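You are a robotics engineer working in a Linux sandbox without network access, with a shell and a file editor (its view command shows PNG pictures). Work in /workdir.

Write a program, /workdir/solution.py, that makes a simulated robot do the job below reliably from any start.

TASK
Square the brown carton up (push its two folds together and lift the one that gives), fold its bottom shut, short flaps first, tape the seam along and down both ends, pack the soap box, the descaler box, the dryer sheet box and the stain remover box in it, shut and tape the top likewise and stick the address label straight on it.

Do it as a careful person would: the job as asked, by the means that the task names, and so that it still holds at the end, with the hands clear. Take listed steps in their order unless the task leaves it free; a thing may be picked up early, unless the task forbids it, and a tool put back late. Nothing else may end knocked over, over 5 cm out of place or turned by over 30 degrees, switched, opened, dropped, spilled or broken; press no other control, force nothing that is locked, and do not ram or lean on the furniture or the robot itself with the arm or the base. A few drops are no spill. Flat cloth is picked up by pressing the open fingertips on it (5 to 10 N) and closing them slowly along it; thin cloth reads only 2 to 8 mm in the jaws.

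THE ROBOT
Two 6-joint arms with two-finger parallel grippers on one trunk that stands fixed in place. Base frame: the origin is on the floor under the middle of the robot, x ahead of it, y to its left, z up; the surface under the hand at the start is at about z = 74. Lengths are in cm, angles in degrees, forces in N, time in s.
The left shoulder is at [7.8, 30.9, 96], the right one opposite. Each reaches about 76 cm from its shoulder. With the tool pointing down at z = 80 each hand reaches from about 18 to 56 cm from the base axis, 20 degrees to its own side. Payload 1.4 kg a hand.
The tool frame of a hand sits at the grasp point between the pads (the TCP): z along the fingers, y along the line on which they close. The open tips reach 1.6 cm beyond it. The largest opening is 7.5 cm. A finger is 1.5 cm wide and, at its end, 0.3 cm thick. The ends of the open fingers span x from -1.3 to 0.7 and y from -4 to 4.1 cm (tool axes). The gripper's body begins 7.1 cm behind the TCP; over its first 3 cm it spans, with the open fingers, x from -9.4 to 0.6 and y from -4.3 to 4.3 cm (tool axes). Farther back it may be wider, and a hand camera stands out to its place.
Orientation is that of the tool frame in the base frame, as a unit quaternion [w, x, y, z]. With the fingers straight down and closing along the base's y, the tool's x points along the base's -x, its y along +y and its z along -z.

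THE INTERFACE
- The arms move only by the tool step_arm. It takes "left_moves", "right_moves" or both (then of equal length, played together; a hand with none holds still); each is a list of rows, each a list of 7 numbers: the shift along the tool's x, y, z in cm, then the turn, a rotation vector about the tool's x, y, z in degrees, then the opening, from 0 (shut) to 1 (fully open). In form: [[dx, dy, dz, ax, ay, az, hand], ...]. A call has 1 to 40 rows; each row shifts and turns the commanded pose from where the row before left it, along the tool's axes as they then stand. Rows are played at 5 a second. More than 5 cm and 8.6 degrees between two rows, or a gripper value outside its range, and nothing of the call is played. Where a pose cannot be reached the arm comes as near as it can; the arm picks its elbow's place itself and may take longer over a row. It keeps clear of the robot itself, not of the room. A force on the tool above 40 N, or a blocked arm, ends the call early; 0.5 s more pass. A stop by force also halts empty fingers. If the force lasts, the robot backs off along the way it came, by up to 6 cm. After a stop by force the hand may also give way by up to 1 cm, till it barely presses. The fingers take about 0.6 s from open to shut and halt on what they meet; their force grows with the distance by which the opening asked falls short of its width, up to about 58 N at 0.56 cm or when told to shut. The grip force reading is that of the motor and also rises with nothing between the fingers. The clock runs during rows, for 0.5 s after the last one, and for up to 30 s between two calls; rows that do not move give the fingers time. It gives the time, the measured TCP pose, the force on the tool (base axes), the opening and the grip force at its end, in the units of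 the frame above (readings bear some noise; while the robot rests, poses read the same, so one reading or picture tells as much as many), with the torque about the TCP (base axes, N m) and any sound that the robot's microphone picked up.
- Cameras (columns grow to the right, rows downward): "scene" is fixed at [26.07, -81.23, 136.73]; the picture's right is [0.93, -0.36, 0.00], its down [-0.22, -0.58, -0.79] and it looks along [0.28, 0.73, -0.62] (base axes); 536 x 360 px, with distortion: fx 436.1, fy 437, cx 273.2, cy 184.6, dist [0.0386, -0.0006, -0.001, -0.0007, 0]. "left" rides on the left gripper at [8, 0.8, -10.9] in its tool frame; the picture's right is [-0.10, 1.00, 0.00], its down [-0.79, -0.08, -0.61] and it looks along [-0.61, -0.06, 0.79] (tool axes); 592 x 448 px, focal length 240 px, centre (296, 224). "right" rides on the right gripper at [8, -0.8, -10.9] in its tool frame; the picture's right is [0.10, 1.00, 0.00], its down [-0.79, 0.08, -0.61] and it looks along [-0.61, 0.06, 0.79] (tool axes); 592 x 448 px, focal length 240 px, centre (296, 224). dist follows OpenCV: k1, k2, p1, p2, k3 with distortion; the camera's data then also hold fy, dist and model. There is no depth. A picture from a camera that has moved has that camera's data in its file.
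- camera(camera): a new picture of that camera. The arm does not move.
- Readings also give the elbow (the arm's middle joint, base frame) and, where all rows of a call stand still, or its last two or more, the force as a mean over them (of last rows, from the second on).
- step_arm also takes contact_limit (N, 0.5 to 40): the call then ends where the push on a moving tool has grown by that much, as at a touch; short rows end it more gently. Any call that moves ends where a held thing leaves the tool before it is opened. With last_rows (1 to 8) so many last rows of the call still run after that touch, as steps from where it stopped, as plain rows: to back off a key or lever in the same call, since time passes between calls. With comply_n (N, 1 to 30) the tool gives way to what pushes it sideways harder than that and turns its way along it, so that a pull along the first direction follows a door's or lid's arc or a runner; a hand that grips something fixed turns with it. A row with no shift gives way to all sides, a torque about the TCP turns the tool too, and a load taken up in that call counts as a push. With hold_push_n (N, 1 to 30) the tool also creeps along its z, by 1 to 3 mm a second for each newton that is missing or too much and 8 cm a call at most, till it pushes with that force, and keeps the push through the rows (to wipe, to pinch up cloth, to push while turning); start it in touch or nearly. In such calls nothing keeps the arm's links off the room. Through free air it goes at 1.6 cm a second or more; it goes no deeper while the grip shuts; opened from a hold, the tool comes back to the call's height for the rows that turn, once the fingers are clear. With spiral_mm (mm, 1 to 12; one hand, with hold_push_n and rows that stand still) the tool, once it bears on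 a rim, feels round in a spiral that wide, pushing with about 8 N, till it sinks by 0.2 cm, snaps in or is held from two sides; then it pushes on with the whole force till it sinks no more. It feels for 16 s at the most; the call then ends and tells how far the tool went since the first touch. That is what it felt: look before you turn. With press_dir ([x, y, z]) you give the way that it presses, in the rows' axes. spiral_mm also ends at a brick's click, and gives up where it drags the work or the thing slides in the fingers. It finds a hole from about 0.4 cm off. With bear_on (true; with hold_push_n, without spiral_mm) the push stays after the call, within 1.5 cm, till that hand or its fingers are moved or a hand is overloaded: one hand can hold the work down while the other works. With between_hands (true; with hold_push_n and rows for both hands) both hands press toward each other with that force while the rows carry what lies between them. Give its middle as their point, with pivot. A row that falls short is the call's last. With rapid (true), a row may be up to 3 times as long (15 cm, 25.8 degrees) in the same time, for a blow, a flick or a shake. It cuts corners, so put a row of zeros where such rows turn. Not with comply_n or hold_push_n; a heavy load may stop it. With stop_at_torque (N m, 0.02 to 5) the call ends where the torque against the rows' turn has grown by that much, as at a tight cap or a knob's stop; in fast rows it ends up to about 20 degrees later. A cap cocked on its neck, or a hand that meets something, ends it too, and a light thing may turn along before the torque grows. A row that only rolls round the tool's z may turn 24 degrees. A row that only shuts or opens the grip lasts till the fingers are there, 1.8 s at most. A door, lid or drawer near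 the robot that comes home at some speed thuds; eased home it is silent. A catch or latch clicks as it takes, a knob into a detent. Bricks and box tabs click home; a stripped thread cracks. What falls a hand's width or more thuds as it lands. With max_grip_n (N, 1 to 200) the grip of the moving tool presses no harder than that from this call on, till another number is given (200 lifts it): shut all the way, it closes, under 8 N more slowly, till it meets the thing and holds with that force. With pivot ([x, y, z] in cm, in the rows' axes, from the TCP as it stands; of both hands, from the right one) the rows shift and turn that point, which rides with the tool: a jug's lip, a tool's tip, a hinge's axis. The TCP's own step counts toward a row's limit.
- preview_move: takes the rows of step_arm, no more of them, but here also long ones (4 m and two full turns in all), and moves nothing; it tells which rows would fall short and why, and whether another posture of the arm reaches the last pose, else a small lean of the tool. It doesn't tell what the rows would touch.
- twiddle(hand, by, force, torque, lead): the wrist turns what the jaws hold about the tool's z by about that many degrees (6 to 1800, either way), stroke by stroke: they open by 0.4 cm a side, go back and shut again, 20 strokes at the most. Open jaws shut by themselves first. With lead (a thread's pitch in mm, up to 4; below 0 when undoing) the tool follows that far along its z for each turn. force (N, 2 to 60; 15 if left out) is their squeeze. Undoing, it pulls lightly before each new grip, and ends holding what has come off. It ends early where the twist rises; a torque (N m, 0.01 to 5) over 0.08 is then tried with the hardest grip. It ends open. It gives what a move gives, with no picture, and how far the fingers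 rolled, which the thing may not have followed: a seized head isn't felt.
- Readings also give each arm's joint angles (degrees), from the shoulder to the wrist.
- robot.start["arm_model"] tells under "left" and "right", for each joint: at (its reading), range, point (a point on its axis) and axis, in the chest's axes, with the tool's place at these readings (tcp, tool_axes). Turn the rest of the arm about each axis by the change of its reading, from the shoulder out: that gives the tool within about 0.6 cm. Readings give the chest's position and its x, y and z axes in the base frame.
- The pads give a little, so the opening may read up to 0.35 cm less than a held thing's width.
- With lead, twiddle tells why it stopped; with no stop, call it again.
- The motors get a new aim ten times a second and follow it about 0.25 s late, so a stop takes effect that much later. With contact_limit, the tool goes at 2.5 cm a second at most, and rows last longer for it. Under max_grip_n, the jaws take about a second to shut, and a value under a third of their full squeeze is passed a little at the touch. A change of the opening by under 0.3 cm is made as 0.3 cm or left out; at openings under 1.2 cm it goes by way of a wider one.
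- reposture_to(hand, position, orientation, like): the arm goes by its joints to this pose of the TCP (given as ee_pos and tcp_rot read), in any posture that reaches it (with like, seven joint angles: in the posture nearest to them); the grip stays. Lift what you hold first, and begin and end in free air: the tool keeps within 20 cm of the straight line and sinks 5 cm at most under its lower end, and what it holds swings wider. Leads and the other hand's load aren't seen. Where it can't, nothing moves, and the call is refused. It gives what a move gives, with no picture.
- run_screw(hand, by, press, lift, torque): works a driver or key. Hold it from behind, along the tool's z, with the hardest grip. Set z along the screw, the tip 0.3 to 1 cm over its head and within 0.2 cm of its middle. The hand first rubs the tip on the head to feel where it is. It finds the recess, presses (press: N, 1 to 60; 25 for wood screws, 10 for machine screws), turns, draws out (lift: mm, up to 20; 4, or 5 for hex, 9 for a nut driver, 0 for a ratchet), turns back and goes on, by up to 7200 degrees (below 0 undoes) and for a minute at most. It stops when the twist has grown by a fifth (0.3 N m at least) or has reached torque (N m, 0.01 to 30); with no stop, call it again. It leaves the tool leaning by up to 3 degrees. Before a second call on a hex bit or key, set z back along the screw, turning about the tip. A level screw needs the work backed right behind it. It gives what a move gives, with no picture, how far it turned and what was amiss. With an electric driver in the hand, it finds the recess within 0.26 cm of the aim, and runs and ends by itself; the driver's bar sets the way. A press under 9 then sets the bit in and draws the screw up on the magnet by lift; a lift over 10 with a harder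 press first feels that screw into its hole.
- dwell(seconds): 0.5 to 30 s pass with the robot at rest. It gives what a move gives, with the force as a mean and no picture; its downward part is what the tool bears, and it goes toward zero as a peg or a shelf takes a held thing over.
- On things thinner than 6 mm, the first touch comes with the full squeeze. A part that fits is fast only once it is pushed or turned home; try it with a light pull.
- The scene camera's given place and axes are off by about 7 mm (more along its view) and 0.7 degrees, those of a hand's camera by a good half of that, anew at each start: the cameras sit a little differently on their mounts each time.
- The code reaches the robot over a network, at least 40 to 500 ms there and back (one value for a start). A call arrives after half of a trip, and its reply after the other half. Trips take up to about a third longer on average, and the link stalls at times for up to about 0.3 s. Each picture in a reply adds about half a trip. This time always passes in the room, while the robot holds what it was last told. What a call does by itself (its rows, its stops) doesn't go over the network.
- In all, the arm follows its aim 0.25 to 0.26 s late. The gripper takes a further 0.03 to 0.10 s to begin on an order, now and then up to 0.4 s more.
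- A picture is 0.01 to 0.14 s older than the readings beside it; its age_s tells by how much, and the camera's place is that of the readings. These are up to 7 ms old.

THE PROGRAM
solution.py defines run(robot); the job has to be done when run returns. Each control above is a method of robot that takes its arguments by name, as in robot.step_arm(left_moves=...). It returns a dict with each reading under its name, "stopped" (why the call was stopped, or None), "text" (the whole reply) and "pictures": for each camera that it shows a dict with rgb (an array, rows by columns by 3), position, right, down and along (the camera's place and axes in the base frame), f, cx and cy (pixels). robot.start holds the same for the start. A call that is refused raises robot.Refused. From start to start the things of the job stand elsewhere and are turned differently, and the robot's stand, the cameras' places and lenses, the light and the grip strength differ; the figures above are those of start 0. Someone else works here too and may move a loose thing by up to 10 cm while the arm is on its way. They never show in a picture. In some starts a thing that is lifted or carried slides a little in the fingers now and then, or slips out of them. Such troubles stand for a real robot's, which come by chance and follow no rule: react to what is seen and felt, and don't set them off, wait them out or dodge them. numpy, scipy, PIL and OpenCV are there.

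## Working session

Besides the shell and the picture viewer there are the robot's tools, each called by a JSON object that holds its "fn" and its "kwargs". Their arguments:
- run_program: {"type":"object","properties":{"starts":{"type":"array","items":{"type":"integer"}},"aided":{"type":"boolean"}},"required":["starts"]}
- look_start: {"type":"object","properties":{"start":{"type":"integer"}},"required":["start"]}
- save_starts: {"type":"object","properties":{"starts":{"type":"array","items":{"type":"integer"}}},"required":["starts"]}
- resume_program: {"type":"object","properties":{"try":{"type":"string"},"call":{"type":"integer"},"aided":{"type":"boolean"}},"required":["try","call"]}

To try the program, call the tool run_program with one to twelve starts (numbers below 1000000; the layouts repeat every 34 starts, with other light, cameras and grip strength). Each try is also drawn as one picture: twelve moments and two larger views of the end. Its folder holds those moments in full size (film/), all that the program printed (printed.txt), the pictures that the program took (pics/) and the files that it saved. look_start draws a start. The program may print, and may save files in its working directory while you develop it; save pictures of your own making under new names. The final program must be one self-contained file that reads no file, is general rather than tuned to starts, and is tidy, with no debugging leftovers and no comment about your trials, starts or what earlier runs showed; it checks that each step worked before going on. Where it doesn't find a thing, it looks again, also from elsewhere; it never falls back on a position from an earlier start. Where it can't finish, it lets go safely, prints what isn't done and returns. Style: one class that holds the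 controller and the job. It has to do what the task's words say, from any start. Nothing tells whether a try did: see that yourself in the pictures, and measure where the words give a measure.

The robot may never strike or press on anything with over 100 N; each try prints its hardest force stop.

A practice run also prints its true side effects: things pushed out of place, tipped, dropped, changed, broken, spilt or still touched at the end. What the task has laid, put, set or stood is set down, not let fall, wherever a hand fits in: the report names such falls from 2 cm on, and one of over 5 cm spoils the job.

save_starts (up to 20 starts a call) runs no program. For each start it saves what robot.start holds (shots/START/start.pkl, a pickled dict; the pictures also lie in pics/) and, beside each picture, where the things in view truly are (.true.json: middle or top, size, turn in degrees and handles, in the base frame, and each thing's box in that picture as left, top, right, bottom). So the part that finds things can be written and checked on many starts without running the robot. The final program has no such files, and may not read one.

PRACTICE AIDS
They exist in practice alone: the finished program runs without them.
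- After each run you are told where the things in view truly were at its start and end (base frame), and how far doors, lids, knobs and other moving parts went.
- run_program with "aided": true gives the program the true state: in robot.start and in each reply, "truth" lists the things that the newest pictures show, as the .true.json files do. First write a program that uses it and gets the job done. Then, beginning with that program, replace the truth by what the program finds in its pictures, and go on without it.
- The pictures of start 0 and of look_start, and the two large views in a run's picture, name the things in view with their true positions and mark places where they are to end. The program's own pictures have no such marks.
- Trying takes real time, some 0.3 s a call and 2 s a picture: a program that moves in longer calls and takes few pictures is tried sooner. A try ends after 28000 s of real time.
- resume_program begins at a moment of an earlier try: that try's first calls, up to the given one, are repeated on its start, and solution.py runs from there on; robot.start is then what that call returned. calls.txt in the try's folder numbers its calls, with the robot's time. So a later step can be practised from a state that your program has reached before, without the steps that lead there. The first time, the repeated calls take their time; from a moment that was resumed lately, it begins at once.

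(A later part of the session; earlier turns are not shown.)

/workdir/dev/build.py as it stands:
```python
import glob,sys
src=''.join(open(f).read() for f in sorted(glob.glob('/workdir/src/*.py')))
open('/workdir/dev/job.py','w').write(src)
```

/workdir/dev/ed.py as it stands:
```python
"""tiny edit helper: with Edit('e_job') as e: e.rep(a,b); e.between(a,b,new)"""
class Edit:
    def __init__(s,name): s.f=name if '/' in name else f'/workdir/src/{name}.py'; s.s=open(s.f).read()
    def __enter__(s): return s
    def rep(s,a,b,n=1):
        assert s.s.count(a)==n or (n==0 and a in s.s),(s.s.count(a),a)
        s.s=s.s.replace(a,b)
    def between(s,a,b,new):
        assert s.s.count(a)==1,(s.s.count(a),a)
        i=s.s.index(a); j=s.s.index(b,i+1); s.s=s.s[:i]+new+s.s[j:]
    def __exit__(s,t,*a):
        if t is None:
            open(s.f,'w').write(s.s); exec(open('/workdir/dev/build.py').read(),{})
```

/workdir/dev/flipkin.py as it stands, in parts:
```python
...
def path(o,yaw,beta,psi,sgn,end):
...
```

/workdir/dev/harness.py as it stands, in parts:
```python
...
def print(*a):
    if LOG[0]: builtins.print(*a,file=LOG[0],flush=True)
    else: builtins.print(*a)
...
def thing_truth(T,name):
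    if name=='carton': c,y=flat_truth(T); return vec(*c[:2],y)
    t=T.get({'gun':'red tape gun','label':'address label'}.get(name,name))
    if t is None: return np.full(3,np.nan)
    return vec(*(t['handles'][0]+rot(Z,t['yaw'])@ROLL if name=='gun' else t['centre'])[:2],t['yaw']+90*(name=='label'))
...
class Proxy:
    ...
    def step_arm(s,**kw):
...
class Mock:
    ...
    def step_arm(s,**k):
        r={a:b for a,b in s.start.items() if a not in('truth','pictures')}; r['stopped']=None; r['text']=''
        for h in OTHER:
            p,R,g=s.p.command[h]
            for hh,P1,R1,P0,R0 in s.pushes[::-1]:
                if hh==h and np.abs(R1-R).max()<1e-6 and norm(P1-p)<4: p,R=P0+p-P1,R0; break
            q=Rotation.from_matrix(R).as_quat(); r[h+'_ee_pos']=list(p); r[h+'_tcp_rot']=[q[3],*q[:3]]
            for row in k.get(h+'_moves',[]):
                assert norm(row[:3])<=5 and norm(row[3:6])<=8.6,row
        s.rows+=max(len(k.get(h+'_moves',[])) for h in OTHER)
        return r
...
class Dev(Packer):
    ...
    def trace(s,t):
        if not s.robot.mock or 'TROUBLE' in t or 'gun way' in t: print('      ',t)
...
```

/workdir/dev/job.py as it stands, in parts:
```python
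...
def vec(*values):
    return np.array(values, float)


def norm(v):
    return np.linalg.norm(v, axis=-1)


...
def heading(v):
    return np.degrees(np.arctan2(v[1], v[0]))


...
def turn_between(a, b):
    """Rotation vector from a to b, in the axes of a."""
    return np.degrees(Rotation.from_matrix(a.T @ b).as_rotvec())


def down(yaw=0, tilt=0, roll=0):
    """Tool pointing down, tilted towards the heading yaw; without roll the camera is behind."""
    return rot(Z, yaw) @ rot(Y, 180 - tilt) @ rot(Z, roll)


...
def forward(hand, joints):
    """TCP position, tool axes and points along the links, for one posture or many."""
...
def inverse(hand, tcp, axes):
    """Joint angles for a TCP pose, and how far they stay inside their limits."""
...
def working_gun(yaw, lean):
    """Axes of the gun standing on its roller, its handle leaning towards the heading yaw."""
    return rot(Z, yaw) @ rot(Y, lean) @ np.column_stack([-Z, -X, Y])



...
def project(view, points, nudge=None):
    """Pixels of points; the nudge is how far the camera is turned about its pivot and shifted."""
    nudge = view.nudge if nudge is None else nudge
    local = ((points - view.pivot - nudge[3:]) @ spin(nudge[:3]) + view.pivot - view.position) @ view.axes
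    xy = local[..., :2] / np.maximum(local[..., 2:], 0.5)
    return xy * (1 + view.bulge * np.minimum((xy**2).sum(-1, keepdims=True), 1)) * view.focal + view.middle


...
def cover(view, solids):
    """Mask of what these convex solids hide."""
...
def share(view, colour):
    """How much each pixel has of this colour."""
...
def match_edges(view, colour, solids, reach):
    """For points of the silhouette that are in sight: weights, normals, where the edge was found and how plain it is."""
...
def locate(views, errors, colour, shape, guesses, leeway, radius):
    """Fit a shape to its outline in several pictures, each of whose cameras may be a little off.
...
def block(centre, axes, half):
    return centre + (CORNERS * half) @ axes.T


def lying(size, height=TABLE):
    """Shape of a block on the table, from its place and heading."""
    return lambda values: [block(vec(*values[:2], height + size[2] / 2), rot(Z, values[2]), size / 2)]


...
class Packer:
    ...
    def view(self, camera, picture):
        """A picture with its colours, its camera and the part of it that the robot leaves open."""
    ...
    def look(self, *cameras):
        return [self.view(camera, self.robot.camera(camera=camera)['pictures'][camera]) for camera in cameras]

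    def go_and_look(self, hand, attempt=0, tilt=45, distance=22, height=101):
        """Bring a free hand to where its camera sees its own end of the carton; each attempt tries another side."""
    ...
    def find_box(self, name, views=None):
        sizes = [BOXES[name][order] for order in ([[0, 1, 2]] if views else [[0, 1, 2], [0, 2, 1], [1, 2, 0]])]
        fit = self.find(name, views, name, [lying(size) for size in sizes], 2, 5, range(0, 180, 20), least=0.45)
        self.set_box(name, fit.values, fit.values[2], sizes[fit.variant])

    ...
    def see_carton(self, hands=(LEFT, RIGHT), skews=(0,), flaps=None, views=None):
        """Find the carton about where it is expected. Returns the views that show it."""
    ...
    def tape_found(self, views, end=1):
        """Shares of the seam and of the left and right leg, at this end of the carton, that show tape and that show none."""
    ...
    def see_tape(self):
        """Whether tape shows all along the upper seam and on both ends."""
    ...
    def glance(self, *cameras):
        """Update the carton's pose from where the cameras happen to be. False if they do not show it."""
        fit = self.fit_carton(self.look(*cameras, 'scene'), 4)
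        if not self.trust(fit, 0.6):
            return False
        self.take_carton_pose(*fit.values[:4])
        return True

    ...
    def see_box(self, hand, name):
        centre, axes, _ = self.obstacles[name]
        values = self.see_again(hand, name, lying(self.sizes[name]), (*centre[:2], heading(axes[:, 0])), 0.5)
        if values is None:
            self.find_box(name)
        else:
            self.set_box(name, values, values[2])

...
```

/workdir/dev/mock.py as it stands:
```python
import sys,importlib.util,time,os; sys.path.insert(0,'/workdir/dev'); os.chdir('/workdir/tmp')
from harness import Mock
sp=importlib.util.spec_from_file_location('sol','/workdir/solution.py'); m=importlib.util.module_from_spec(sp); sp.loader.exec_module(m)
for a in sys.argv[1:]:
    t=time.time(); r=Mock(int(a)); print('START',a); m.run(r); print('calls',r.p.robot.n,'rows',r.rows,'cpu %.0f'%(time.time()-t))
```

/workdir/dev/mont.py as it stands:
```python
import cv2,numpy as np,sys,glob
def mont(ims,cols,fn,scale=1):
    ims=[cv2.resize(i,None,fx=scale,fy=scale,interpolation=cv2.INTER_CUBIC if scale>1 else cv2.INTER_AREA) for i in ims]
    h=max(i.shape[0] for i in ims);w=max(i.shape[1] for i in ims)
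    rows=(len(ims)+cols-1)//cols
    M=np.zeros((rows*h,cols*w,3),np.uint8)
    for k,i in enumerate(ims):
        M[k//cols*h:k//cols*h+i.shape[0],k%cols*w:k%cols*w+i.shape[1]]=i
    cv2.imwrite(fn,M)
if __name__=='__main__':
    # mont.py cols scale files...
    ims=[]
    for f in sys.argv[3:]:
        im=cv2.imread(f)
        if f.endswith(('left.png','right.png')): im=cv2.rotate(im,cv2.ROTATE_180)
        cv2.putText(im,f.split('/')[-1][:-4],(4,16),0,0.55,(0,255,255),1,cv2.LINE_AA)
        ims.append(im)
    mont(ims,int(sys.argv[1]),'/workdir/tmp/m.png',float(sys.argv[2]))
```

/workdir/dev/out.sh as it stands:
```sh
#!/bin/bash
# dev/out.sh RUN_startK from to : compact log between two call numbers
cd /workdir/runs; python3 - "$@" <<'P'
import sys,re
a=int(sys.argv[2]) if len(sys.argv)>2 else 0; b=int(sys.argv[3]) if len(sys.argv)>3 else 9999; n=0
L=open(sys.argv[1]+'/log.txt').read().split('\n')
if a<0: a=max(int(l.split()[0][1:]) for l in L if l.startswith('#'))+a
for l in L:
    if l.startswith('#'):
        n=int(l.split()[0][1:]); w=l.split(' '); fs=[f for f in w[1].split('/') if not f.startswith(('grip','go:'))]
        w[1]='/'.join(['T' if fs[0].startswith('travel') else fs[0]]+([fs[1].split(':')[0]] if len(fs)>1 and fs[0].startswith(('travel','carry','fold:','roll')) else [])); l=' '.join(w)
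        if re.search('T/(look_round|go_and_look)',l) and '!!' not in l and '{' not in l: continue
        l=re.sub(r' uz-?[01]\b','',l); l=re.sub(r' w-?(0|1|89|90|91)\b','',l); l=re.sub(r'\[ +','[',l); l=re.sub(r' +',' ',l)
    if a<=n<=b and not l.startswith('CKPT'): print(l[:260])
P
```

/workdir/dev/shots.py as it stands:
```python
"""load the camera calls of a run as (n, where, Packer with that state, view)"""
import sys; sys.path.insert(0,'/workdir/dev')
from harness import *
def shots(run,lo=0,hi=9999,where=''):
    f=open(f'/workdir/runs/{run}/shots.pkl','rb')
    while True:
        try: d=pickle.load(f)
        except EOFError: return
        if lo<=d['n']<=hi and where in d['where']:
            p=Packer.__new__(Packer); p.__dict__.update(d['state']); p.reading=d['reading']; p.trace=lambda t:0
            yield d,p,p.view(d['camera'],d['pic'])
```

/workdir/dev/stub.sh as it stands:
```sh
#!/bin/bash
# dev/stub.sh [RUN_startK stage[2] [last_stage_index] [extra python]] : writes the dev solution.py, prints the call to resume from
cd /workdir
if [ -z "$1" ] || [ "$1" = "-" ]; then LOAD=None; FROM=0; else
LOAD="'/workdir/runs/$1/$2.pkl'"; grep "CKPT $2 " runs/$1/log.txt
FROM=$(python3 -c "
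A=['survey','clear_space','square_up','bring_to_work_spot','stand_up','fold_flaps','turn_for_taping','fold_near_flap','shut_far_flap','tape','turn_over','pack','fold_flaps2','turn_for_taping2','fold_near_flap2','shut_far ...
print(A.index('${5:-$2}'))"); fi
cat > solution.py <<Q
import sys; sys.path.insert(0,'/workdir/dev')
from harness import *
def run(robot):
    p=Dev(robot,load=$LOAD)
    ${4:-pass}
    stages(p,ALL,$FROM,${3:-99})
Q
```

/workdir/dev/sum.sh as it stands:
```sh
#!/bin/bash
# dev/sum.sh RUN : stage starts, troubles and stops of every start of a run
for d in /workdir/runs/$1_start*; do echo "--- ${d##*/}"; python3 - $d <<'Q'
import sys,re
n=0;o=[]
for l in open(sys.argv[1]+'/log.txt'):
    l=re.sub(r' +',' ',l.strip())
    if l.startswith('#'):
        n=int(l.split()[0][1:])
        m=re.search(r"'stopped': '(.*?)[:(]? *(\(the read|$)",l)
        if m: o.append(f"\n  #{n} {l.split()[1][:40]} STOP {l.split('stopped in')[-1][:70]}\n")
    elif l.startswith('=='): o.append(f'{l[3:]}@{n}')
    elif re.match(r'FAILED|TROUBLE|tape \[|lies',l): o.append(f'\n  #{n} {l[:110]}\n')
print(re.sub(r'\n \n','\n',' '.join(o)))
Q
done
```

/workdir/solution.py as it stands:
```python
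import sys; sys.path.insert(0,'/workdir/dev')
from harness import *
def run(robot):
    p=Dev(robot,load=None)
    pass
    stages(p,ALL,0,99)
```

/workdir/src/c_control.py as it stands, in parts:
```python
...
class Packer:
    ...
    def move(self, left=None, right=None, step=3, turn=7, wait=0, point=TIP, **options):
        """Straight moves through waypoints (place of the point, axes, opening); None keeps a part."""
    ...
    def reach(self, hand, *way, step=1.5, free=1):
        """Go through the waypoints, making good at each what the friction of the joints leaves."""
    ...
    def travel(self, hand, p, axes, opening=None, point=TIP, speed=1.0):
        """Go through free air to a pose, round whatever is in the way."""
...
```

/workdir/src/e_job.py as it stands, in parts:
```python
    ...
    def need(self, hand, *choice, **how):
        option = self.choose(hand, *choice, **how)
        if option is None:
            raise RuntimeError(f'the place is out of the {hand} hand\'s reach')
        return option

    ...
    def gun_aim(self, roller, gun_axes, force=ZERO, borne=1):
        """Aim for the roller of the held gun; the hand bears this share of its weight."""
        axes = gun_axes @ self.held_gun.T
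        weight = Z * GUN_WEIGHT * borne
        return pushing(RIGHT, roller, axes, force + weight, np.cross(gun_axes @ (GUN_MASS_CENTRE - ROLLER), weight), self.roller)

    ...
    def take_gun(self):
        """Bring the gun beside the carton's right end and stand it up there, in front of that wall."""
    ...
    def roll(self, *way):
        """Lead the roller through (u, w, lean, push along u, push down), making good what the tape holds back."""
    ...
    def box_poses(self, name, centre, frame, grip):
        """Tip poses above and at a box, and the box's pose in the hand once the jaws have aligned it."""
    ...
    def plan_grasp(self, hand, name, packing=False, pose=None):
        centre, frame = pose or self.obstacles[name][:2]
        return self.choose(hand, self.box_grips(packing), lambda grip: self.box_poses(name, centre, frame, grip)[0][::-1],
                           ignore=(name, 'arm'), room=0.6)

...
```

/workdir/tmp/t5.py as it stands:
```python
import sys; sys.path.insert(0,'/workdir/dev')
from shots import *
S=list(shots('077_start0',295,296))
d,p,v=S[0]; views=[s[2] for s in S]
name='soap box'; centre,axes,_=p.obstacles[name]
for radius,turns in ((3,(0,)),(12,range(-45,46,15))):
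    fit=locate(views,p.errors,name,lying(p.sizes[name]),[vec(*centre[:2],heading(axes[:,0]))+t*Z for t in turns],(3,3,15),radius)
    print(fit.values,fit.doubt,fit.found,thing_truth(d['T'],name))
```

```bash
cd /workdir; cp -r src src_077; cat > tmp/e1.py <<'E'
import sys; sys.path.insert(0,'/workdir/dev')
from ed import Edit
with Edit('a_base') as e:
    e.rep('''def jacobian(hand, joints, point=ZERO):''','''def within_reach(hand, tcp, axes):
    """The pose itself or, where joints would be at their ends, the one that the arm takes instead."""
    q, margin = inverse(hand, tcp, axes)
    return (tcp, axes) if margin > 1 else forward(hand, np.clip(q, LOWEST + 1, HIGHEST - 1))[:2]


def jacobian(hand, joints, point=ZERO):''')
with Edit('c_control') as e:
    e.rep('''            self.reading = self.robot.step_arm(**rows, **options)
''','''            try:
                self.reading = self.robot.step_arm(**rows, **options)
            except self.robot.Refused as refusal:
                raise RuntimeError(f'a move was refused: {refusal}')
''')
    e.rep('''paths[hand].append((p + shift * t - turned @ point, turned, opening + widening * t))''',
          '''paths[hand].append((*within_reach(hand, p + shift * t - turned @ point, turned), opening + widening * t))''')
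with Edit('b_vision') as e:
    e.rep("view.evidence[colour] = (telling * view.open).astype(np.float32)","view.evidence[colour] = (telling * in_sight(view, colour)).astype(np.float32)")
    e.rep('''def evidence(view, colour):''','''def in_sight(view, colour):
    """Where in the picture neither the robot nor the carton hides things of this colour."""
    return view.open if colour == 'carton' else view.open * view.past_carton


def evidence(view, colour):''')
with Edit('d_vision') as e:
    e.rep('''        view.open = 1 - cv2.dilate(cover(view, solids), np.ones((9, 9)))
''','''        view.open = 1 - cv2.dilate(cover(view, solids), np.ones((9, 9)))
        view.past_carton = 1 - cover(view, [block(*self.obstacles['carton'])] if self.skew < FLAT_SKEW else [])
''')
    e.rep("picture = (share(view, colour) * view.open).astype(np.float32)","picture = (share(view, colour) * in_sight(view, colour)).astype(np.float32)")
    e.between('''    def see_tape(self):''','''    def glance(self''','''    def see_tape(self):
        """Whether tape shows all along the upper seam and on the left end, where it ends."""
        views = []
        for attempt in range(3):
            self.go_and_look(RIGHT, attempt)
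            self.go_and_look(LEFT, attempt, height=self.at(0, 0, 13)[2], distance=19, tilt=38)
            views += self.see_carton(flaps=[SHUT[2:], TENT[2:]], views=self.look('scene', LEFT, RIGHT))
            taped, bare = self.tape_found(views)[:, :2]
            self.trace(f'tape {taped} bare {bare}')
            if taped.min() > 0.7 or (attempt and bare.max() > 0.35):
                break
        return bare.max() < 0.35 and self.upper == SHUT

''')
with Edit('c_control') as e:
    e.rep('''        self.obstacles = {}
''','''        self.obstacles = {}
        self.skew = FLAT_SKEW
''')
with Edit('e_job') as e:
    e.between('''    def roll(self, *way):''','''    def hold_long_flaps''','''    def roll(self, *way):
        """Lead the roller through (u, w, lean, push along u, push down), making good what the tape holds back.

        True if tape was heard to unwind.
        """
        unwound = False
        for u, w, lean, along, onto in way:
            goal, push = self.at(u, 0, LID + w), self.axes[:, 0] * along - Z * onto
            free = np.eye(3) - np.outer(push, push) / max(push @ push, 1e-9)
            self.drag = free @ self.drag
            for attempt in range(3):
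                aim = self.gun_aim(goal + self.drag, working_gun(heading(self.axes[:, 0]), lean), push)
                self.move(right=aim, point=self.roller, step=0.8, wait=1)
                unwound |= 'rip' in (self.reading.get('heard') or '')
                error = free @ (goal - self.tip(RIGHT, self.roller))
                self.drag = np.clip(self.drag + 0.7 * error, -3, 3)
                if norm(error) < 0.6:
                    break
        return unwound

''')
    e.between('''        self.roll((-wall - 1, -4.5, 10, 0, 0), (-wall, -4.5''','''        self.move(left=[(self.at(HOLD, 0, 1.2), across)''','''        for force in (5.5, 7, 8.5):
            self.roll((-wall - 1, -4.5, 10, 0, 0))
            if self.roll((-wall, -4.5, 10, force, 0), (-wall, -3, 14, force, 0), (-wall, -1.5, 18, force, 0)):
                break
        else:
            raise RuntimeError('the tape did not stick')
        self.roll((-wall, -1, 20, 1, 0), (-wall, 2.2, 25, 0, 0), (-9.8, 2.2, 25, 0, 0), (-9.8, 1.3, 25, 0, 4), (-7.5, 1.3, 25, 0, 6), (-5, 1.3, 25, 0, 6))
''')
    e.rep('''        beside = self.axes @ down(132, 60, -60)
''','')
    e.rep('''        self.take_gun()
        wall, self.drag''','''        beside = self.need(LEFT, [(0.15 * abs(yaw - 132) + 0.1 * abs(tilt - 60), self.axes @ down(yaw, tilt, -60))
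                                  for yaw in (132, 140, 148, 156) for tilt in (60, 66)],
                           lambda axes: [(self.at(7, -5.6, w), axes, 0) for w in (4, 0.8)], ('carton', 'arm'))
        self.take_gun()
        wall, self.drag''')
    e.rep("goal = vec(self.spot[0] + 1, self.spot[1], start[2])","goal = vec(min(self.spot[0] + 1, 44), self.spot[1], start[2])")
    e.between('''        for look in range(3):
            grip = self.plan_grasp(hand, name, packing)''','''        self.reach(hand, (at[0] + 0.45''','''        for look in range(4):
            grip = self.plan_grasp(hand, name, packing)
            if grip is None:
                return None
            (above, at), (offset, turn) = self.box_poses(name, *self.obstacles[name][:2], grip)
            if look and norm(self.tip(hand) - above[0]) < 5.5 and norm(turn_between(self.aim(hand)[1], above[1])) < 35:
                break
            self.travel(hand, *self.need(hand, [(1, above), (0, (above[0] + 3 * Z, *above[1:]))], lambda pose: [pose], (name, 'arm')))
            self.see_box(hand, name)
        self.travel(hand, *above)
''')
E
python tmp/e1.py; export OMP_NUM_THREADS=1 OPENBLAS_NUM_THREADS=1; sed -i 's/p=Packer.__new__(Packer); p.__dict__.update/p=Packer.__new__(Packer); p.skew=88; p.__dict__.update/' dev/shots.py; python tmp/t5.py; time python dev/mock.py 0 22 2>&1 | cut -c1-200 | tail -30; dev/stub.sh 077_start0 pack
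```

```text
[ 41.2   0.4 -39.3] [0.2 0.3 1.2] 0.52 [ 41.6  -0.2 -44. ]
[ 41.2   0.4 -39.5] [0.2 0.3 1.2] 0.48 [ 41.6  -0.2 -44. ]
During handling of the above exception, another exception occurred:

Traceback (most recent call last):
  File "/workdir/dev/mock.py", line 5, in <module>
    t=time.time(); r=Mock(int(a)); print('START',a); m.run(r); print('calls',r.p.robot.n,'rows',r.rows,'cpu %.0f'%(time.time()-t))
                                                     ~~~~~^^^
  File "/workdir/solution.py", line 6, in run
    stages(p,ALL,0,99)
    ~~~~~~^^^^^^^^^^^^
  File "/workdir/dev/harness.py", line 231, in stages
    try: getattr(p,n)()
         ~~~~~~~~~~~~^^
  File "/workdir/dev/job.py", line 1512, in tape
    self.find_gun()
    ~~~~~~~~~~~~~^^
  File "/workdir/dev/job.py", line 704, in find_gun
    self.set_gun(*self.find('tape gun', views or self.look(RIGHT, 'scene'), 'gun', [gun_shape], 5, 6, range(-30, 330, 10), least=0.5).values)
                  ~~~~~~~~~^^^^^^^^^^^^^^^^^^^^^^^^^^^^^^^^^^^^^^^^^^^^^^^^^^^^^^^^^^^^^^^^^^^^^^^^^^^^^^^^^^^^^^^^^^^^^^^^^^^^^^^^^^
  File "/workdir/dev/job.py", line 688, in find
    fit = self.seek(views if views and not attempt else self.look_round(attempt), *wanted)
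  File "/workdir/dev/job.py", line 681, in seek
    fits.append(locate(views, self.errors, colour, shape, [vec(*GRID[cell][:2], yaw) for yaw in yaws], (5, 5, 20), min(10, side)))
                ~~~~~~^^^^^^^^^^^^^^^^^^^^^^^^^^^^^^^^^^^^^^^^^^^^^^^^^^^^^^^^^^^^^^^^^^^^^^^^^^^^^^^^^^^^^^^^^^^^^^^^^^^^^^^^^^^
  File "/workdir/dev/job.py", line 319, in locate
    links, play = np.vstack([view.links for view in views]), np.concatenate([view.play for view in views])
                  ~~~~~~~~~^^^^^^^^^^^^^^^^^^^^^^^^^^^^^^^^
ValueError: need at least one array to concatenate
CKPT pack call 278
real	0m19.536s
user	0m18.015s
sys	0m1.286s
```

```bash
cd /workdir; export OMP_NUM_THREADS=1 OPENBLAS_NUM_THREADS=1; sed -i "s/r\['stopped'\]=None; r\['text'\]=''/r['stopped']=None; r['text']=''; r['heard']='rip'/" dev/harness.py; cat > tmp/t5.py <<'E'
import sys; sys.path.insert(0,'/workdir/dev')
from shots import *
from mont import mont
run,lo,name=sys.argv[1],int(sys.argv[2]),sys.argv[3]+' box'
S=list(shots(run,lo,lo+1))
d,p,v=S[0]; views=[s[2] for s in S]
centre,axes,_=p.obstacles[name]
fit=locate(views,p.errors,name,lying(p.sizes[name]),[vec(*centre[:2],heading(axes[:,0]))],(3,3,15),3)
print(fit.values,fit.doubt,fit.found,thing_truth(d['T'],name))
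ims=[]
for (d,_,_),v in zip(S,fit.views):
    sol=lying(p.sizes[name])(fit.values); c=project(v,sol[0].mean(0)).astype(int)
    w,n,f,pl=match_edges(v,name,sol,2); px=project(v,w@sol[0])
    for im in (d['pic']['rgb'][...,::-1].copy(),cv2.cvtColor((evidence(v,name)*127+128).astype(np.uint8),cv2.COLOR_GRAY2BGR)):
        im=cv2.resize(cv2.getRectSubPix(im,(130,130),(float(c[0]),float(c[1]))),None,fx=4,fy=4,interpolation=cv2.INTER_NEAREST)
        for a,b,q in zip(px,f,pl):
            cv2.circle(im,tuple(((a-c+65)*4).astype(int).tolist()),2,(255,0,0),-1); cv2.circle(im,tuple(((b-c+65)*4).astype(int).tolist()),2,(0,255,0) if q>.25 else (0,0,255),-1)
        ims.append(im)
mont(ims,4,'/workdir/tmp/m.png',0.7)
E
python tmp/t5.py 077_start0 295 soap
```

```text
[ 41.2   0.4 -39.3] [0.2 0.3 1.2] 0.52 [ 41.6  -0.2 -44. ]
```

View /workdir/tmp/m.png

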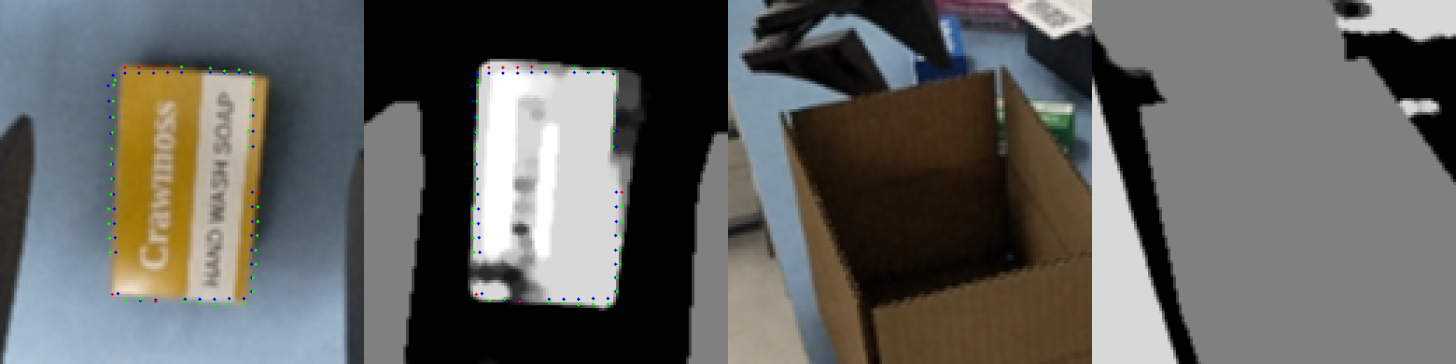

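```bash
cd /workdir; export OMP_NUM_THREADS=1 OPENBLAS_NUM_THREADS=1; python - <<'E'
import sys; sys.path.insert(0,'/workdir/dev')
from ed import Edit
with Edit('d_vision') as e:
    e.rep("(*centre[:2], heading(axes[:, 0])), 0.5)","(*centre[:2], heading(axes[:, 0])), 0.38)")
with Edit('e_job') as e:
    e.rep('''            self.move(**{hand: above[:2]}, step=2)
            return None''','''            self.move(**{hand: above[:2]}, step=2)
            self.find_box(name)
            return None''')
E
dev/stub.sh -; python dev/mock.py 0 22 2>&1 | cut -c1-200 | tail -30; dev/stub.sh 077_start0 pack
```

```text
START 0
   edge 30 spot [ 42. -21.] gun [ 67.4 -54.3  -4.4] flat [ 52.2 -27.4  74.5] 90
       gun way 1:[ 53.4 -57.8 255.6] 0:[ 39.4 -50.8 215.6]
       gun way 0:[ 39.4 -50.8 215.6]
       gun way 0:[ 39.4 -50.8 215.6]
       gun way 0:[ 53.4 -57.8 255.6] 1:[ 67.4 -54.3  -4.4]
       gun way 1:[ 67.4 -54.3  -4.4]
calls 459 rows 3694 cpu 67
START 22
   edge 35 spot [ 45. -21.] gun [ 64.1 -56.9   3.8] flat [ 50.2 -22.1  74.5] 93
       gun way 1:[ 50.1 -60.4 263.8] 0:[ 43.1 -53.4 223.8]
       gun way 0:[ 43.1 -53.4 223.8]
#184 release_gun:1420/lay_gun_down:1424/put_gun_down:1470/tape_se R[ 49.  -44.6  81.4] e0.0 F0 g0.30 !!right margin 1 [ -8.6  70.5  34.2  87.   15.7 -50.7]
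       gun way 0:[ 43.1 -53.4 223.8]
       gun way 4:[ 46.6 -56.9 243.8] 1:[ 64.1 -56.9   3.8]
       gun way 1:[ 64.1 -56.9   3.8]
calls 448 rows 3580 cpu 46
CKPT pack call 278
```

{"fn": "resume_program", "kwargs": {"try": "077_start0", "call": 278, "aided": true}}

```text
start 0: the program ran to its end; ended at 1477 s after 463 calls; force stops 0; side effects: none; picture: runs/078_start0/film.png
truly, at the start (base frame, cm): brown carton middle [52.2, -19.9, 74.2], turned -90.0 degrees; soap box middle [41.6, 1.5, 75.6], turned 46.0 degrees; brown carton inside top [47.8, -19.9, 81.8], turned -90.0 degrees; descaler box middle [49.3, 18.7, 76.1], turned -100.0 degrees; dryer sheet box middle [51.9, 5.2, 75.8], turned -90.0 degrees; stain remover box middle [53.4, -5.3, 75.8], turned 174.0 degrees; address label middle [62.2, 14.0, 81.5], turned -75.0 degrees; pump housing middle [42.5, 41.0, 77.2], turned -90.0 degrees; brown carton left bottom flap middle [43.7, -16.9, 74.8], turned to 0.0 degrees (shut 90.0, open 0.0); brown carton front bottom flap middle [43.3, -19.9, 74.2], turned to 0.0 degrees (shut 90.0, open 0.0); pump gasket middle [49.9, 61.0, 81.3], turned -90.0 degrees; scrap tray middle [54.4, 42.0, 75.2], turned -90.0 degrees; brown carton left wall middle [52.2, -16.9, 74.8], turned to 2.0 degrees (shut 90.0, open 0.0); brown carton back bottom flap middle [43.4, -34.9, 75.1], turned to 0.0 degrees (shut 90.0, open 0.0); brown carton right bottom flap middle [43.8, -37.9, 74.4], turned to -0.0 degrees (shut 90.0, open 0.0); brown carton back wall middle [52.3, -34.9, 75.1], turned to 178.0 degrees (shut 90.0, open 0.0)
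truly, at the end (base frame, cm): brown carton middle [48.8, -15.5, 79.2], turned -49.0 degrees; address label middle [41.2, -22.3, 84.5], turned -140.0 degrees; red tape gun middle [62.5, -55.3, 76.9], turned -6.0 degrees; brown carton back top flap middle [39.9, -22.8, 84.3], turned to 90.2 degrees (shut 90.0, open 0.0); brown carton back wall middle [37.0, -25.3, 79.2], turned to 89.2 degrees (shut 90.0, open 0.0); brown carton right wall middle [49.9, -28.5, 79.2], turned to 90.8 degrees (shut 90.0, open 0.0); carton leaflet middle [77.2, -19.6, 87.3], turned -75.0 degrees
truly, parts that move: brown carton left bottom flap turns from 90 (shut) to 0 (open) degrees: 0 at the start, 0 to 127.2 on the way, 89.7 at the end; brown carton front bottom flap turns from 90 (shut) to 0 (open) degrees: 0 at the start, -0.6 to 90.3 on the way, 90.1 at the end; brown carton left wall turns from 90 (shut) to 0 (open) degrees: 2 at the start, 2 to 135 on the way, 90.8 at the end; brown carton back bottom flap turns from 90 (shut) to 0 (open) degrees: 0 at the start, -2.2 to 90.1 on the way, 90 at the end; brown carton right bottom flap turns from 90 (shut) to 0 (open) degrees: -0 at the start, -0 to 118.5 on the way, 89.7 at the end; brown carton back wall turns from 90 (shut) to 0 (open) degrees: 178 at the start, 45 to 178 on the way, 89.2 at the end; brown carton right wall turns from 90 (shut) to 0 (open) degrees: 2 at the start, 2 to 135 on the way, 90.8 at the end; brown carton right top flap turns from 90 (shut) to 0 (open) degrees: -0 at the start, -0 to 117.2 on the way, 89.9 at the end
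```

```bash
cd /workdir; dev/sum.sh 078; dev/out.sh 078_start0 440 800 | cut -c1-170 | grep -v "^ *fold t" | tail -150
```

```text
--- 078_start0
pack@0 fold_flaps@416 turn_for_taping@469 fold_near_flap@472 shut_far_flap@484 tape@494 
  #557 tape [0.4 1. ] bare [0.6 0. ]
  #562 tape [0.4 1. ] bare [0.6 0. ]
  #631 tape [0.4 1. ] bare [0.6 0. ]
  #636 tape [0.4 1. ] bare [0.6 0. ]
  #698 tape [0.9 1. ] bare [0.1 0. ]
 take_label@698 stick_label@708 return_gun@719
#585 roll:1484/tape_seam R[52.1 -29.2 98.1] e4.0 F4 g2.18 C[42.3 -20.4 79.2] y128 sk-1 
#586 roll:1484/tape_seam R[51.8 -29.4 98.3] e4.1 F5 g2.18 C[42.4 -20.3 79.2] y128 sk-1 
#587 roll:1484/tape_seam R[50.9 -28.6 98.6] e3.6 F8 g2.18 C[42.4 -20.3 79.2] y128 sk-1 
#588 roll:1484/tape_seam R[50.2 -27.7 99.9] e3.5 F7 g2.18 C[42.4 -20.3 79.2] y128 sk-1 
#589 roll:1484/tape_seam R[49.4 -26.7 101.4] e3.4 F8 g2.18 C[42.4 -20.3 79.2] y128 sk-1 
#590 roll:1484/tape_seam R[51.6 -29.3 98.8] e3.8 F5 g2.18 C[42.4 -20.3 79.2] y128 sk-1 
#591 roll:1484/tape_seam R[50.9 -28.7 98.7] e4.9 F9 g2.18 C[42.4 -20.3 79.2] y128 sk-1 
#592 roll:1484/tape_seam R[50.2 -27.7 99.7] e4.7 F10 g2.18 C[42.4 -20.3 79.2] y128 sk-1 
#593 roll:1484/tape_seam R[49.5 -26.7 101.2] e4.5 F9 g2.18 C[42.4 -20.3 79.2] y128 sk-1 
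#594 roll:1484/tape_seam R[51.6 -29.4 98.9] e3.8 F4 g2.18 C[42.4 -20.3 79.2] y128 sk-1 
#595 roll:1484/tape_seam R[50.9 -28.6 98.7] e6.2 F8 g2.18 C[42.4 -20.3 79.2] y128 sk-1 
#596 roll:1484/tape_seam R[50.2 -27.6 99.4] e5.8 F10 g2.20 C[42.4 -20.3 79.2] y128 sk-1 
#597 roll:1484/tape_seam R[50.2 -27.5 99.6] e5.8 F9 g2.20 C[42.4 -20.3 79.2] y128 sk-1 
#598 roll:1484/tape_seam R[49.5 -26.4 101.5] e5.4 F10 g2.20 C[42.4 -20.3 79.2] y128 sk-1 {'heard': 'rip'}
#599 roll:1484/tape_seam R[49.2 -26.2 102.3] e3.6 F4 g2.18 C[42.4 -20.3 79.2] y128 sk-1 
#600 roll:1484/tape_seam R[48.2 -25. 104.6] e4.8 F5 g2.18 C[42.4 -20.3 79.2] y128 sk-1 
#601 roll:1484/tape_seam R[47.1 -23.4 105.1] e4.3 F3 g2.18 C[42.4 -20.3 79.2] y128 sk-1 
#602 roll:1484/tape_seam R[46.5 -23.3 104.4] e4.6 F3 g2.18 C[42.4 -20.3 79.2] y128 sk-1 
#603 roll:1484/tape_seam R[46.5 -23.3 103.7] e0.5 F1 g2.18 C[42.4 -20.3 79.2] y128 sk-1 
#604 roll:1484/tape_seam R[45.5 -21.9 103.5] e1.5 F1 g2.18 C[42.4 -20.3 79.2] y128 sk-1 
#605 roll:1484/tape_seam R[45.4 -21.6 103.5] e1.5 F2 g2.18 C[42.4 -20.3 79.2] y128 sk-1 
#606 roll:1484/tape_seam R[43.8 -19.4 103.5] e1.6 F3 g2.18 C[42.4 -20.3 79.2] y128 sk-1 {'heard': 'snap, rip'}
#607 tape_seam:1533 L[33.2 -6. 87.3] e0.3 F3 g0.00 C[42.4 -20.3 79.2] y128 sk-1 
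#608 T/tape_seam L[42.4 -11.4 88.2] e0.2 F1 g0.00 C[42.4 -20.3 79.2] y128 sk-1 
#609 tape_seam:1535 L[42.5 -11.3 84.8] e7.7 F13 g0.00 C[42.4 -20.3 79.2] y128 sk-1 
#610 roll:1484/tape_seam R[39. -13.4 102.3] e1.4 F2 g2.18 C[42.4 -20.3 79.2] y128 sk-1 {'heard': 'rip'}
#611 roll:1484/tape_seam R[35.2 -8.9 101. ] e0.8 F2 g2.18 C[42.4 -20.3 79.2] y128 sk-1 
#612 roll:1484/tape_seam R[32.3 -5. 100.1] e0.5 F2 g2.18 C[42.4 -20.3 79.2] y128 sk-1 
#613 roll:1484/tape_seam R[30.4 -2.6 100.1] e0.6 F1 g2.18 C[42.4 -20.3 79.2] y128 sk-1 {'heard': 'snap'}
#614 roll:1484/tape_seam R[28.7 -0.1 100. ] e2.2 F5 g2.18 C[42.4 -20.3 79.2] y128 sk-1 
#615 roll:1484/tape_seam R[28.7 -0.1 98.3] e1.7 F3 g2.18 C[42.4 -20.3 79.2] y128 sk-1 
#616 roll:1484/tape_seam R[28.9 -1. 98.1] e3.7 F6 g2.18 C[42.7 -20.4 79.2] y129 sk-1 {'heard': 'rip'}
#617 roll:1484/tape_seam R[29. -0.9 96.8] e3.7 F7 g2.18 C[42.7 -20.4 79.2] y130 sk-1 {'heard': 'rip'}
#618 roll:1484/tape_seam R[29. -1. 95.6] e3.7 F5 g2.18 C[42.7 -20.4 79.2] y130 sk-1 
#619 roll:1484/tape_seam R[29. -1. 94.2] e3.8 F7 g2.18 C[42.7 -20.4 79.2] y130 sk-1 {'heard': 'rip'}
#620 roll:1484/tape_seam R[29.1 -0.7 94. ] e2.1 F5 g2.18 C[42.7 -20.4 79.2] y130 sk-1 
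#621 roll:1484/tape_seam R[27.9 0.8 94.3] e1.8 F4 g2.18 C[42.7 -20.4 79.2] y130 sk-1 
#622 roll:1484/tape_seam R[23.9 5.4 96.4] e1.8 F4 g2.18 C[42.7 -20.4 79.2] y130 sk-1 {'heard': 'snap'}
#623 roll:1484/tape_seam R[25.9 2.7 102.5] e2.3 F4 g2.18 C[42.7 -20.4 79.2] y130 sk-1 
#624 roll:1484/tape_seam R[32.5 -5.4 106.4] e3.2 F4 g2.18 C[42.7 -20.4 79.2] y130 sk-1 
#625 tape_seam:1541 L[42.7 -5.1 89.8] e0.3 F2 g0.00 C[42.7 -20.4 79.2] y130 sk-1 
#626 T/put_gun_down R[43.1 -44.6 79.7] e2.3 F6 g2.18 C[42.7 -20.4 79.2] y130 sk-1 
#627 lay_gun_down:1423 R[43.1 -44.4 74.5] e0.7 F1 g2.18 C[42.7 -20.4 79.2] y130 sk-1 
#628 release_gun:1419 R[43.1 -44.5 74.5] e0.7 F1 g7.45 C[42.7 -20.4 79.2] y130 sk-1 
#629 release_gun:1420 R[44.8 -42.7 80.1] e1.1 F2 g7.45 C[42.7 -20.4 79.2] y130 sk-1 
   saw carton: moved [0.3 0.  0. ] err [-0.3 -0.   0.2] yaw -0.3 skew -0.8 flaps [91.3 90.4] q0.88
       tape [0.4 1. ] bare [0.6 0. ]
   saw carton: moved [0.  0.1 0. ] err [-0.3  0.1  0.2] yaw -0.2 skew -0.2 flaps [89.6 91.9] q0.86
       tape [0.4 1. ] bare [0.6 0. ]
       gun way 0:[ 38.3 -51.5 215.2]
#640 T/grasp_gun R[42.6 -45.2 81.1] e0.5 F4 g7.45 C[42.7 -20.4 79.2] y130 sk-1 
   saw gun moved [0.  0.5 0.3] err [-0.   0.1  0.5] q0.82
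#643 reach:493 R[44.7 -43.3 79.2] e0.4 F5 g7.45 C[42.7 -20.4 79.2] y130 sk-1 
#644 reach:493 R[43.5 -43.9 74.7] e0.7 F0 g7.45 C[42.7 -20.4 79.2] y130 sk-1 
#645 reach:493 R[42.8 -44.3 74.4] e0.9 F1 g7.45 C[42.7 -20.4 79.2] y130 sk-1 
#646 reach:493 R[43. -44.4 74.7] e1.0 F2 g7.45 C[42.7 -20.4 79.2] y130 sk-1 
#647 grasp_gun:1407 R[43.1 -44.5 74.7] e1.0 F0 g2.18 C[42.7 -20.4 79.2] y130 sk-1 
#648 bring_gun:1439 R[42.8 -44.4 76.7] e2.8 F4 g2.18 C[42.7 -20.4 79.2] y130 sk-1 
#649 take_gun:1462 R[42.9 -44.5 79.2] e2.8 F5 g2.18 C[42.7 -20.4 79.2] y130 sk-1 
#650 T/take_gun R[55. -33.6 98.5] e3.6 F4 g2.18 C[42.7 -20.4 79.2] y130 sk-1 
#651 T/take_gun R[54.9 -32.1 98.7] e3.5 F4 g2.18 C[42.7 -20.4 79.2] y130 sk-1 
#652 T/hold_long_flaps L[37.4 -14. 93.7] e0.4 F5 g7.49 C[42.7 -20.4 79.2] y130 sk-1 
#653 press_long_flaps:1323 L[37.4 -14.1 92.7] e0.1 F5 g7.49 C[42.7 -20.4 79.2] y130 sk-1 
#654 reach:493 L[38.1 -15.1 90.4] e0.3 F2 g7.49 C[42.7 -20.4 79.2] y130 sk-1 
#655 press_long_flaps:1327 L[38.1 -15. 88.1] e0.3 F0 g7.49 C[42.7 -20.4 79.2] y130 sk-1 
#656 press_long_flaps:1327 L[37.5 -14.1 85.4] e0.5 F2 g7.49 C[42.7 -20.4 79.2] y130 sk-1 
#657 press_long_flaps:1327 L[37.3 -14.3 85.2] e4.1 F11 g6.41 C[42.7 -20.4 79.2] y129 sk-1 
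#658 press_long_flaps:1327 L[37.4 -14.5 84.9] e10.3 F19 g3.44 C[42.7 -20.4 79.2] y129 sk-1 
   saw carton: moved [ 0.1 -0.1  0. ] err [-0.2 -0.1  0.2] yaw 0.5 skew 0.2 flaps [92.3 92.9] q0.85
#661 roll:1484/tape_seam R[52.5 -29.1 98.2] e4.0 F4 g2.18 C[42.7 -20.4 79.2] y129 sk-1 
#662 roll:1484/tape_seam R[51.7 -28.3 98.4] e3.7 F7 g2.18 C[42.7 -20.4 79.2] y129 sk-1 {'heard': 'rip'}
#663 roll:1484/tape_seam R[51. -27.4 99.7] e3.7 F8 g2.18 C[42.7 -20.4 79.2] y129 sk-1 {'heard': 'rip'}
#664 roll:1484/tape_seam R[50.1 -26.5 101.4] e3.5 F8 g2.18 C[42.7 -20.4 79.2] y129 sk-1 {'heard': 'rip'}
#665 roll:1484/tape_seam R[49.6 -26.2 101.9] e3.7 F5 g2.18 C[42.7 -20.4 79.2] y130 sk-1 
#666 roll:1484/tape_seam R[48.6 -24.9 104.6] e4.8 F4 g2.18 C[42.7 -20.4 79.2] y130 sk-1 
#667 roll:1484/tape_seam R[47.3 -23.3 105. ] e4.4 F3 g2.18 C[42.7 -20.4 79.2] y130 sk-1 
#668 roll:1484/tape_seam R[47. -23.2 103.7] e0.5 F1 g2.18 C[42.7 -20.4 79.2] y130 sk-1 {'heard': 'rip'}
#669 roll:1484/tape_seam R[45.8 -21.9 103.5] e1.5 F2 g2.18 C[42.7 -20.4 79.2] y130 sk-1 
#670 roll:1484/tape_seam R[45.8 -21.6 103.4] e1.6 F2 g2.18 C[42.7 -20.4 79.2] y130 sk-1 
#671 roll:1484/tape_seam R[45.7 -21.1 103.5] e1.6 F3 g2.18 C[42.7 -20.4 79.2] y130 sk-1 {'heard': 'rip'}
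#672 roll:1484/tape_seam R[43.9 -19. 103.6] e1.5 F2 g2.18 C[42.7 -20.4 79.2] y130 sk-1 {'heard': 'rip'}
#673 tape_seam:1533 L[33.3 -6.2 87.3] e0.3 F4 g0.00 C[42.7 -20.4 79.2] y130 sk-1 
#674 T/tape_seam L[42.3 -11.4 88. ] e0.2 F3 g0.00 C[42.7 -20.4 79.2] y130 sk-1 
#675 tape_seam:1535 L[42.4 -11.4 84.8] e7.8 F12 g0.00 C[42.7 -20.4 79.2] y130 sk-1 
#676 roll:1484/tape_seam R[39.3 -13.5 102.4] e1.5 F3 g2.18 C[42.7 -20.4 79.2] y130 sk-1 {'heard': 'rip'}
#677 roll:1484/tape_seam R[35.3 -9. 101. ] e0.9 F3 g2.18 C[42.7 -20.4 79.2] y130 sk-1 {'heard': 'rip'}
#678 roll:1484/tape_seam R[32.3 -5.5 100.1] e0.5 F1 g2.18 C[42.7 -20.4 79.2] y130 sk-1 
#679 roll:1484/tape_seam R[30.5 -3.1 100. ] e0.8 F2 g2.18 C[42.7 -20.4 79.2] y130 sk-1 {'heard': 'snap, rip'}
#680 roll:1484/tape_seam R[28.4 -0.2 99.8] e2.4 F5 g2.18 C[42.7 -20.4 79.2] y130 sk-1 {'heard': 'rip'}
#681 roll:1484/tape_seam R[28.5 -0.5 100.2] e2.3 F4 g2.18 C[42.7 -20.4 79.2] y130 sk-1 
#682 roll:1484/tape_seam R[28.6 -0.8 98.3] e2.0 F4 g2.18 C[42.7 -20.4 79.2] y130 sk-1 
#683 roll:1484/tape_seam R[28.9 -1.3 98.2] e3.7 F8 g2.18 C[43. -20.4 79.2] y131 sk-1 {'heard': 'rip'}
#684 roll:1484/tape_seam R[28.9 -1.3 96.9] e3.6 F7 g2.18 C[43. -20.4 79.2] y131 sk-1 {'heard': 'rip'}
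#685 roll:1484/tape_seam R[28.9 -1.3 95.5] e3.7 F6 g2.18 C[43. -20.4 79.2] y131 sk-1 
#686 roll:1484/tape_seam R[28.8 -1.3 94.3] e3.7 F6 g2.18 C[43. -20.4 79.2] y131 sk-1 {'heard': 'rip'}
#687 roll:1484/tape_seam R[29. -1. 94.] e2.1 F5 g2.18 C[43. -20.4 79.2] y131 sk-1 
#688 roll:1484/tape_seam R[27.7 0.3 94.3] e1.9 F3 g2.18 C[43. -20.4 79.2] y131 sk-1 
#689 roll:1484/tape_seam R[23.6 5.1 96.3] e2.0 F3 g2.18 C[43. -20.4 79.2] y131 sk-1 {'heard': 'snap'}
#690 roll:1484/tape_seam R[25.8 2.3 102.6] e2.3 F4 g2.18 C[43. -20.4 79.2] y131 sk-1 
#691 roll:1484/tape_seam R[32.4 -5.7 106.6] e3.3 F4 g2.18 C[43. -20.4 79.2] y131 sk-1 
#692 tape_seam:1541 L[42.7 -5.1 89.7] e0.4 F3 g0.00 C[43. -20.4 79.2] y131 sk-1 
#693 T/put_gun_down R[42.9 -44.7 79.9] e2.0 F6 g2.18 C[43. -20.4 79.2] y131 sk-1 
#694 lay_gun_down:1423 R[43.1 -44.6 74.7] e0.5 F1 g2.18 C[43. -20.4 79.2] y131 sk-1 
#695 release_gun:1419 R[43.2 -44.6 74.6] e0.5 F2 g7.49 C[43. -20.4 79.2] y131 sk-1 
#696 release_gun:1420 R[45. -43. 80.5] e0.8 F2 g7.49 C[43. -20.4 79.2] y131 sk-1 
   saw carton: moved [ 0.2 -0.   0. ] err [-0.2 -0.   0.2] yaw 0.0 skew -0.4 flaps [89.9 89.2] q0.87
       tape [0.9 1. ] bare [0.1 0. ]
== take_label
#702 T/take_label L[54.3 12.1 83.3] e0.5 F3 g3.38 C[42.9 -20.4 79.2] y131 sk-1 LAB[62.2 14. 81.5] y-75 t0 z[81.4, 81.6] [7.6, 11.4, 0.0] 
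   saw label moved [ 0.6  0.1 -0.4] err [-0.3  0.2  0.5] q0.89
#705 reach:493 L[54.6 12.1 83.3] e0.1 F1 g3.38 C[42.9 -20.4 79.2] y131 sk-1 LAB[62.2 14. 81.5] y-75 t0 z[81.4, 81.6] [7.6, 11.4, 0.0] 
#706 reach:493 L[58.1 13.1 81.6] e0.2 F4 g3.38 C[42.9 -20.4 79.2] y131 sk-1 LAB[62.2 14. 81.5] y-75 t0 z[81.4, 81.6] [7.6, 11.4, 0.0] 
#707 take_label:1837 L[58.4 13. 82.6] e1.2 F2 g0.02 C[42.9 -20.4 79.2] y131 sk-1 LAB[62.4 14.1 82.3] y-75 t0 z[81.5, 83.1] [7.6, 11.4, 0.0] 
#708 take_label:1838 L[49.6 10.6 91.3] e0.3 F1 g0.02 C[42.9 -20.4 79.2] y131 sk-1 LAB[52.8 11.7 88.3] y-75 t39 z[85.0, 91.6] [7.6, 11.4, 0.0] 
== stick_label
#709 T/stick_label R[48.9 -32. 89.9] e0.3 F3 g0.00 C[42.9 -20.4 79.2] y131 sk-1 LAB[52.8 11.7 88.3] y-75 t39 z[85.0, 91.6] [7.6, 11.4, 0.0] 
#710 T/stick_label L[39.9 -21.2 95.8] e0.2 F1 g0.02 C[42.9 -20.4 79.2] y131 sk-1 LAB[42.6 -23.7 92.5] y-140 t40 z[89.1, 95.9] [7.6, 11.4, 0.0] 
#711 stick_label:1860 L[38.1 -19.4 86.5] e0.4 F0 g0.02 C[42.9 -20.4 79.2] y131 sk-1 LAB[41.4 -22.5 85.6] y-140 t7 z[84.5, 86.7] [7.6, 11.4, 0.0] 
#712 stick_label:1861 R[41. -23.6 84.9] e2.2 F12 g0.00 C[42.9 -20.4 79.2] y131 sk-1 LAB[41.4 -22.5 85.6] y-140 t9 z[84.4, 86.7] [7.6, 11.4, 0.0] 
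#713 stick_label:1861 R[41. -23.6 84.9] e2.2 F11 g0.00 C[42.9 -20.4 79.2] y131 sk-1 LAB[41.4 -22.5 85.6] y-140 t9 z[84.4, 86.7] [7.6, 11.4, 0.0] 
#714 stick_label:1862 L[38.2 -19.5 86.8] e0.5 F1 g1.51 C[42.9 -20.4 79.2] y131 sk-1 LAB[41.3 -22.4 85.4] y-140 t1 z[84.4, 86.3] [7.6, 11.4, 0.0] 
#715 stick_label:1863 L[33.2 -13.5 87.5] e0.3 F1 g1.51 C[42.9 -20.4 79.2] y131 sk-1 LAB[41.2 -22.3 84.6] y-140 t1 z[84.5, 84.8] [7.6, 11.4, 0.0] 
#716 stick_label:1864 L[30.9 -11. 92.7] e0.3 F2 g1.51 C[42.9 -20.4 79.2] y131 sk-1 LAB[41.2 -22.3 84.6] y-140 t1 z[84.5, 84.8] [7.6, 11.4, 0.0] 
#717 stick_label:1865 R[36.9 -18.8 84.9] e2.3 F13 g0.00 C[42.9 -20.4 79.2] y131 sk-1 LAB[41.2 -22.3 84.5] y-140 t0 z[84.5, 84.5] [7.6, 11.4, 0.0] 
#718 stick_label:1865 R[37.1 -18.5 85.3] e0.8 F2 g0.00 C[42.9 -20.4 79.2] y131 sk-1 LAB[41.2 -22.3 84.5] y-140 t0 z[84.5, 84.5] [7.6, 11.4, 0.0] 
#719 stick_label:1866 R[48. -31.1 93.8] e0.5 F5 g0.00 C[42.9 -20.4 79.2] y131 sk-1 LAB[41.2 -22.3 84.5] y-140 t0 z[84.5, 84.5] [7.6, 11.4, 0.0] 
== return_gun
       gun way 0:[ 52.3 -58.5 255.2] 1:[ 66.3 -55.   -4.8]
#720 T/grasp_gun R[42.6 -45.2 81.2] e0.5 F2 g7.51 C[42.9 -20.4 79.2] y131 sk-1 
   saw gun moved [0.1 0.4 0.2] err [-0.   0.3  0.4] q0.83
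#723 reach:493 R[44.7 -43.5 79.3] e0.3 F2 g7.51 C[42.9 -20.4 79.2] y131 sk-1 
#724 reach:493 R[43.4 -44.2 74.7] e0.5 F1 g7.51 C[42.9 -20.4 79.2] y131 sk-1 
#725 grasp_gun:1407 R[43.2 -44.2 74.4] e0.6 F2 g2.18 C[42.9 -20.4 79.2] y131 sk-1 
#726 bring_gun:1439 R[51.9 -50.2 77.3] e2.9 F5 g2.18 C[42.9 -20.4 79.2] y131 sk-1 
#727 lay_gun_down:1423 R[51.6 -49.8 74.5] e0.7 F2 g2.18 C[42.9 -20.4 79.2] y131 sk-1 
#728 release_gun:1419 R[51.9 -50. 74.6] e0.5 F2 g7.49 C[42.9 -20.4 79.2] y131 sk-1 
#729 release_gun:1420 R[52.2 -47.4 80.2] e1.1 F5 g7.49 C[42.9 -20.4 79.2] y131 sk-1 
       gun way 1:[ 66.3 -55.   -4.8]
#730 T/grasp_gun R[53.7 -43.6 81.3] e0.5 F3 g7.49 C[42.9 -20.4 79.2] y131 sk-1 
   saw gun moved [-0.2  0.4  1.1] err [0.1 0.4 1.2] q0.56
#733 reach:493 R[52.4 -44.9 78.1] e1.0 F4 g7.49 C[42.9 -20.4 79.2] y131 sk-1 
#734 reach:493 R[52.6 -45.3 78.6] e1.2 F1 g7.49 C[42.9 -20.4 79.2] y131 sk-1 
#735 reach:493 R[52.3 -48.2 75.4] e0.5 F1 g7.49 C[42.9 -20.4 79.2] y131 sk-1 
#736 reach:493 R[51.9 -48.1 74.7] e0.6 F1 g7.49 C[42.9 -20.4 79.2] y131 sk-1 
#737 grasp_gun:1407 R[51.8 -48.2 74.6] e0.7 F1 g2.18 C[42.9 -20.4 79.2] y131 sk-1 
#738 bring_gun:1439 R[56.3 -56.3 74.8] e3.8 F3 g2.18 C[42.9 -20.4 79.2] y131 sk-1 
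#739 lay_gun_down:1423 R[56.1 -56.5 74.7] e0.4 F2 g2.18 C[42.9 -20.4 79.2] y131 sk-1 
#740 release_gun:1419 R[56.4 -56.6 74.7] e0.2 F2 g7.49 C[42.9 -20.4 79.2] y131 sk-1 
#741 release_gun:1420 R[52.8 -56. 79.9] e0.7 F3 g7.49 C[42.9 -20.4 79.2] y131 sk-1 
```

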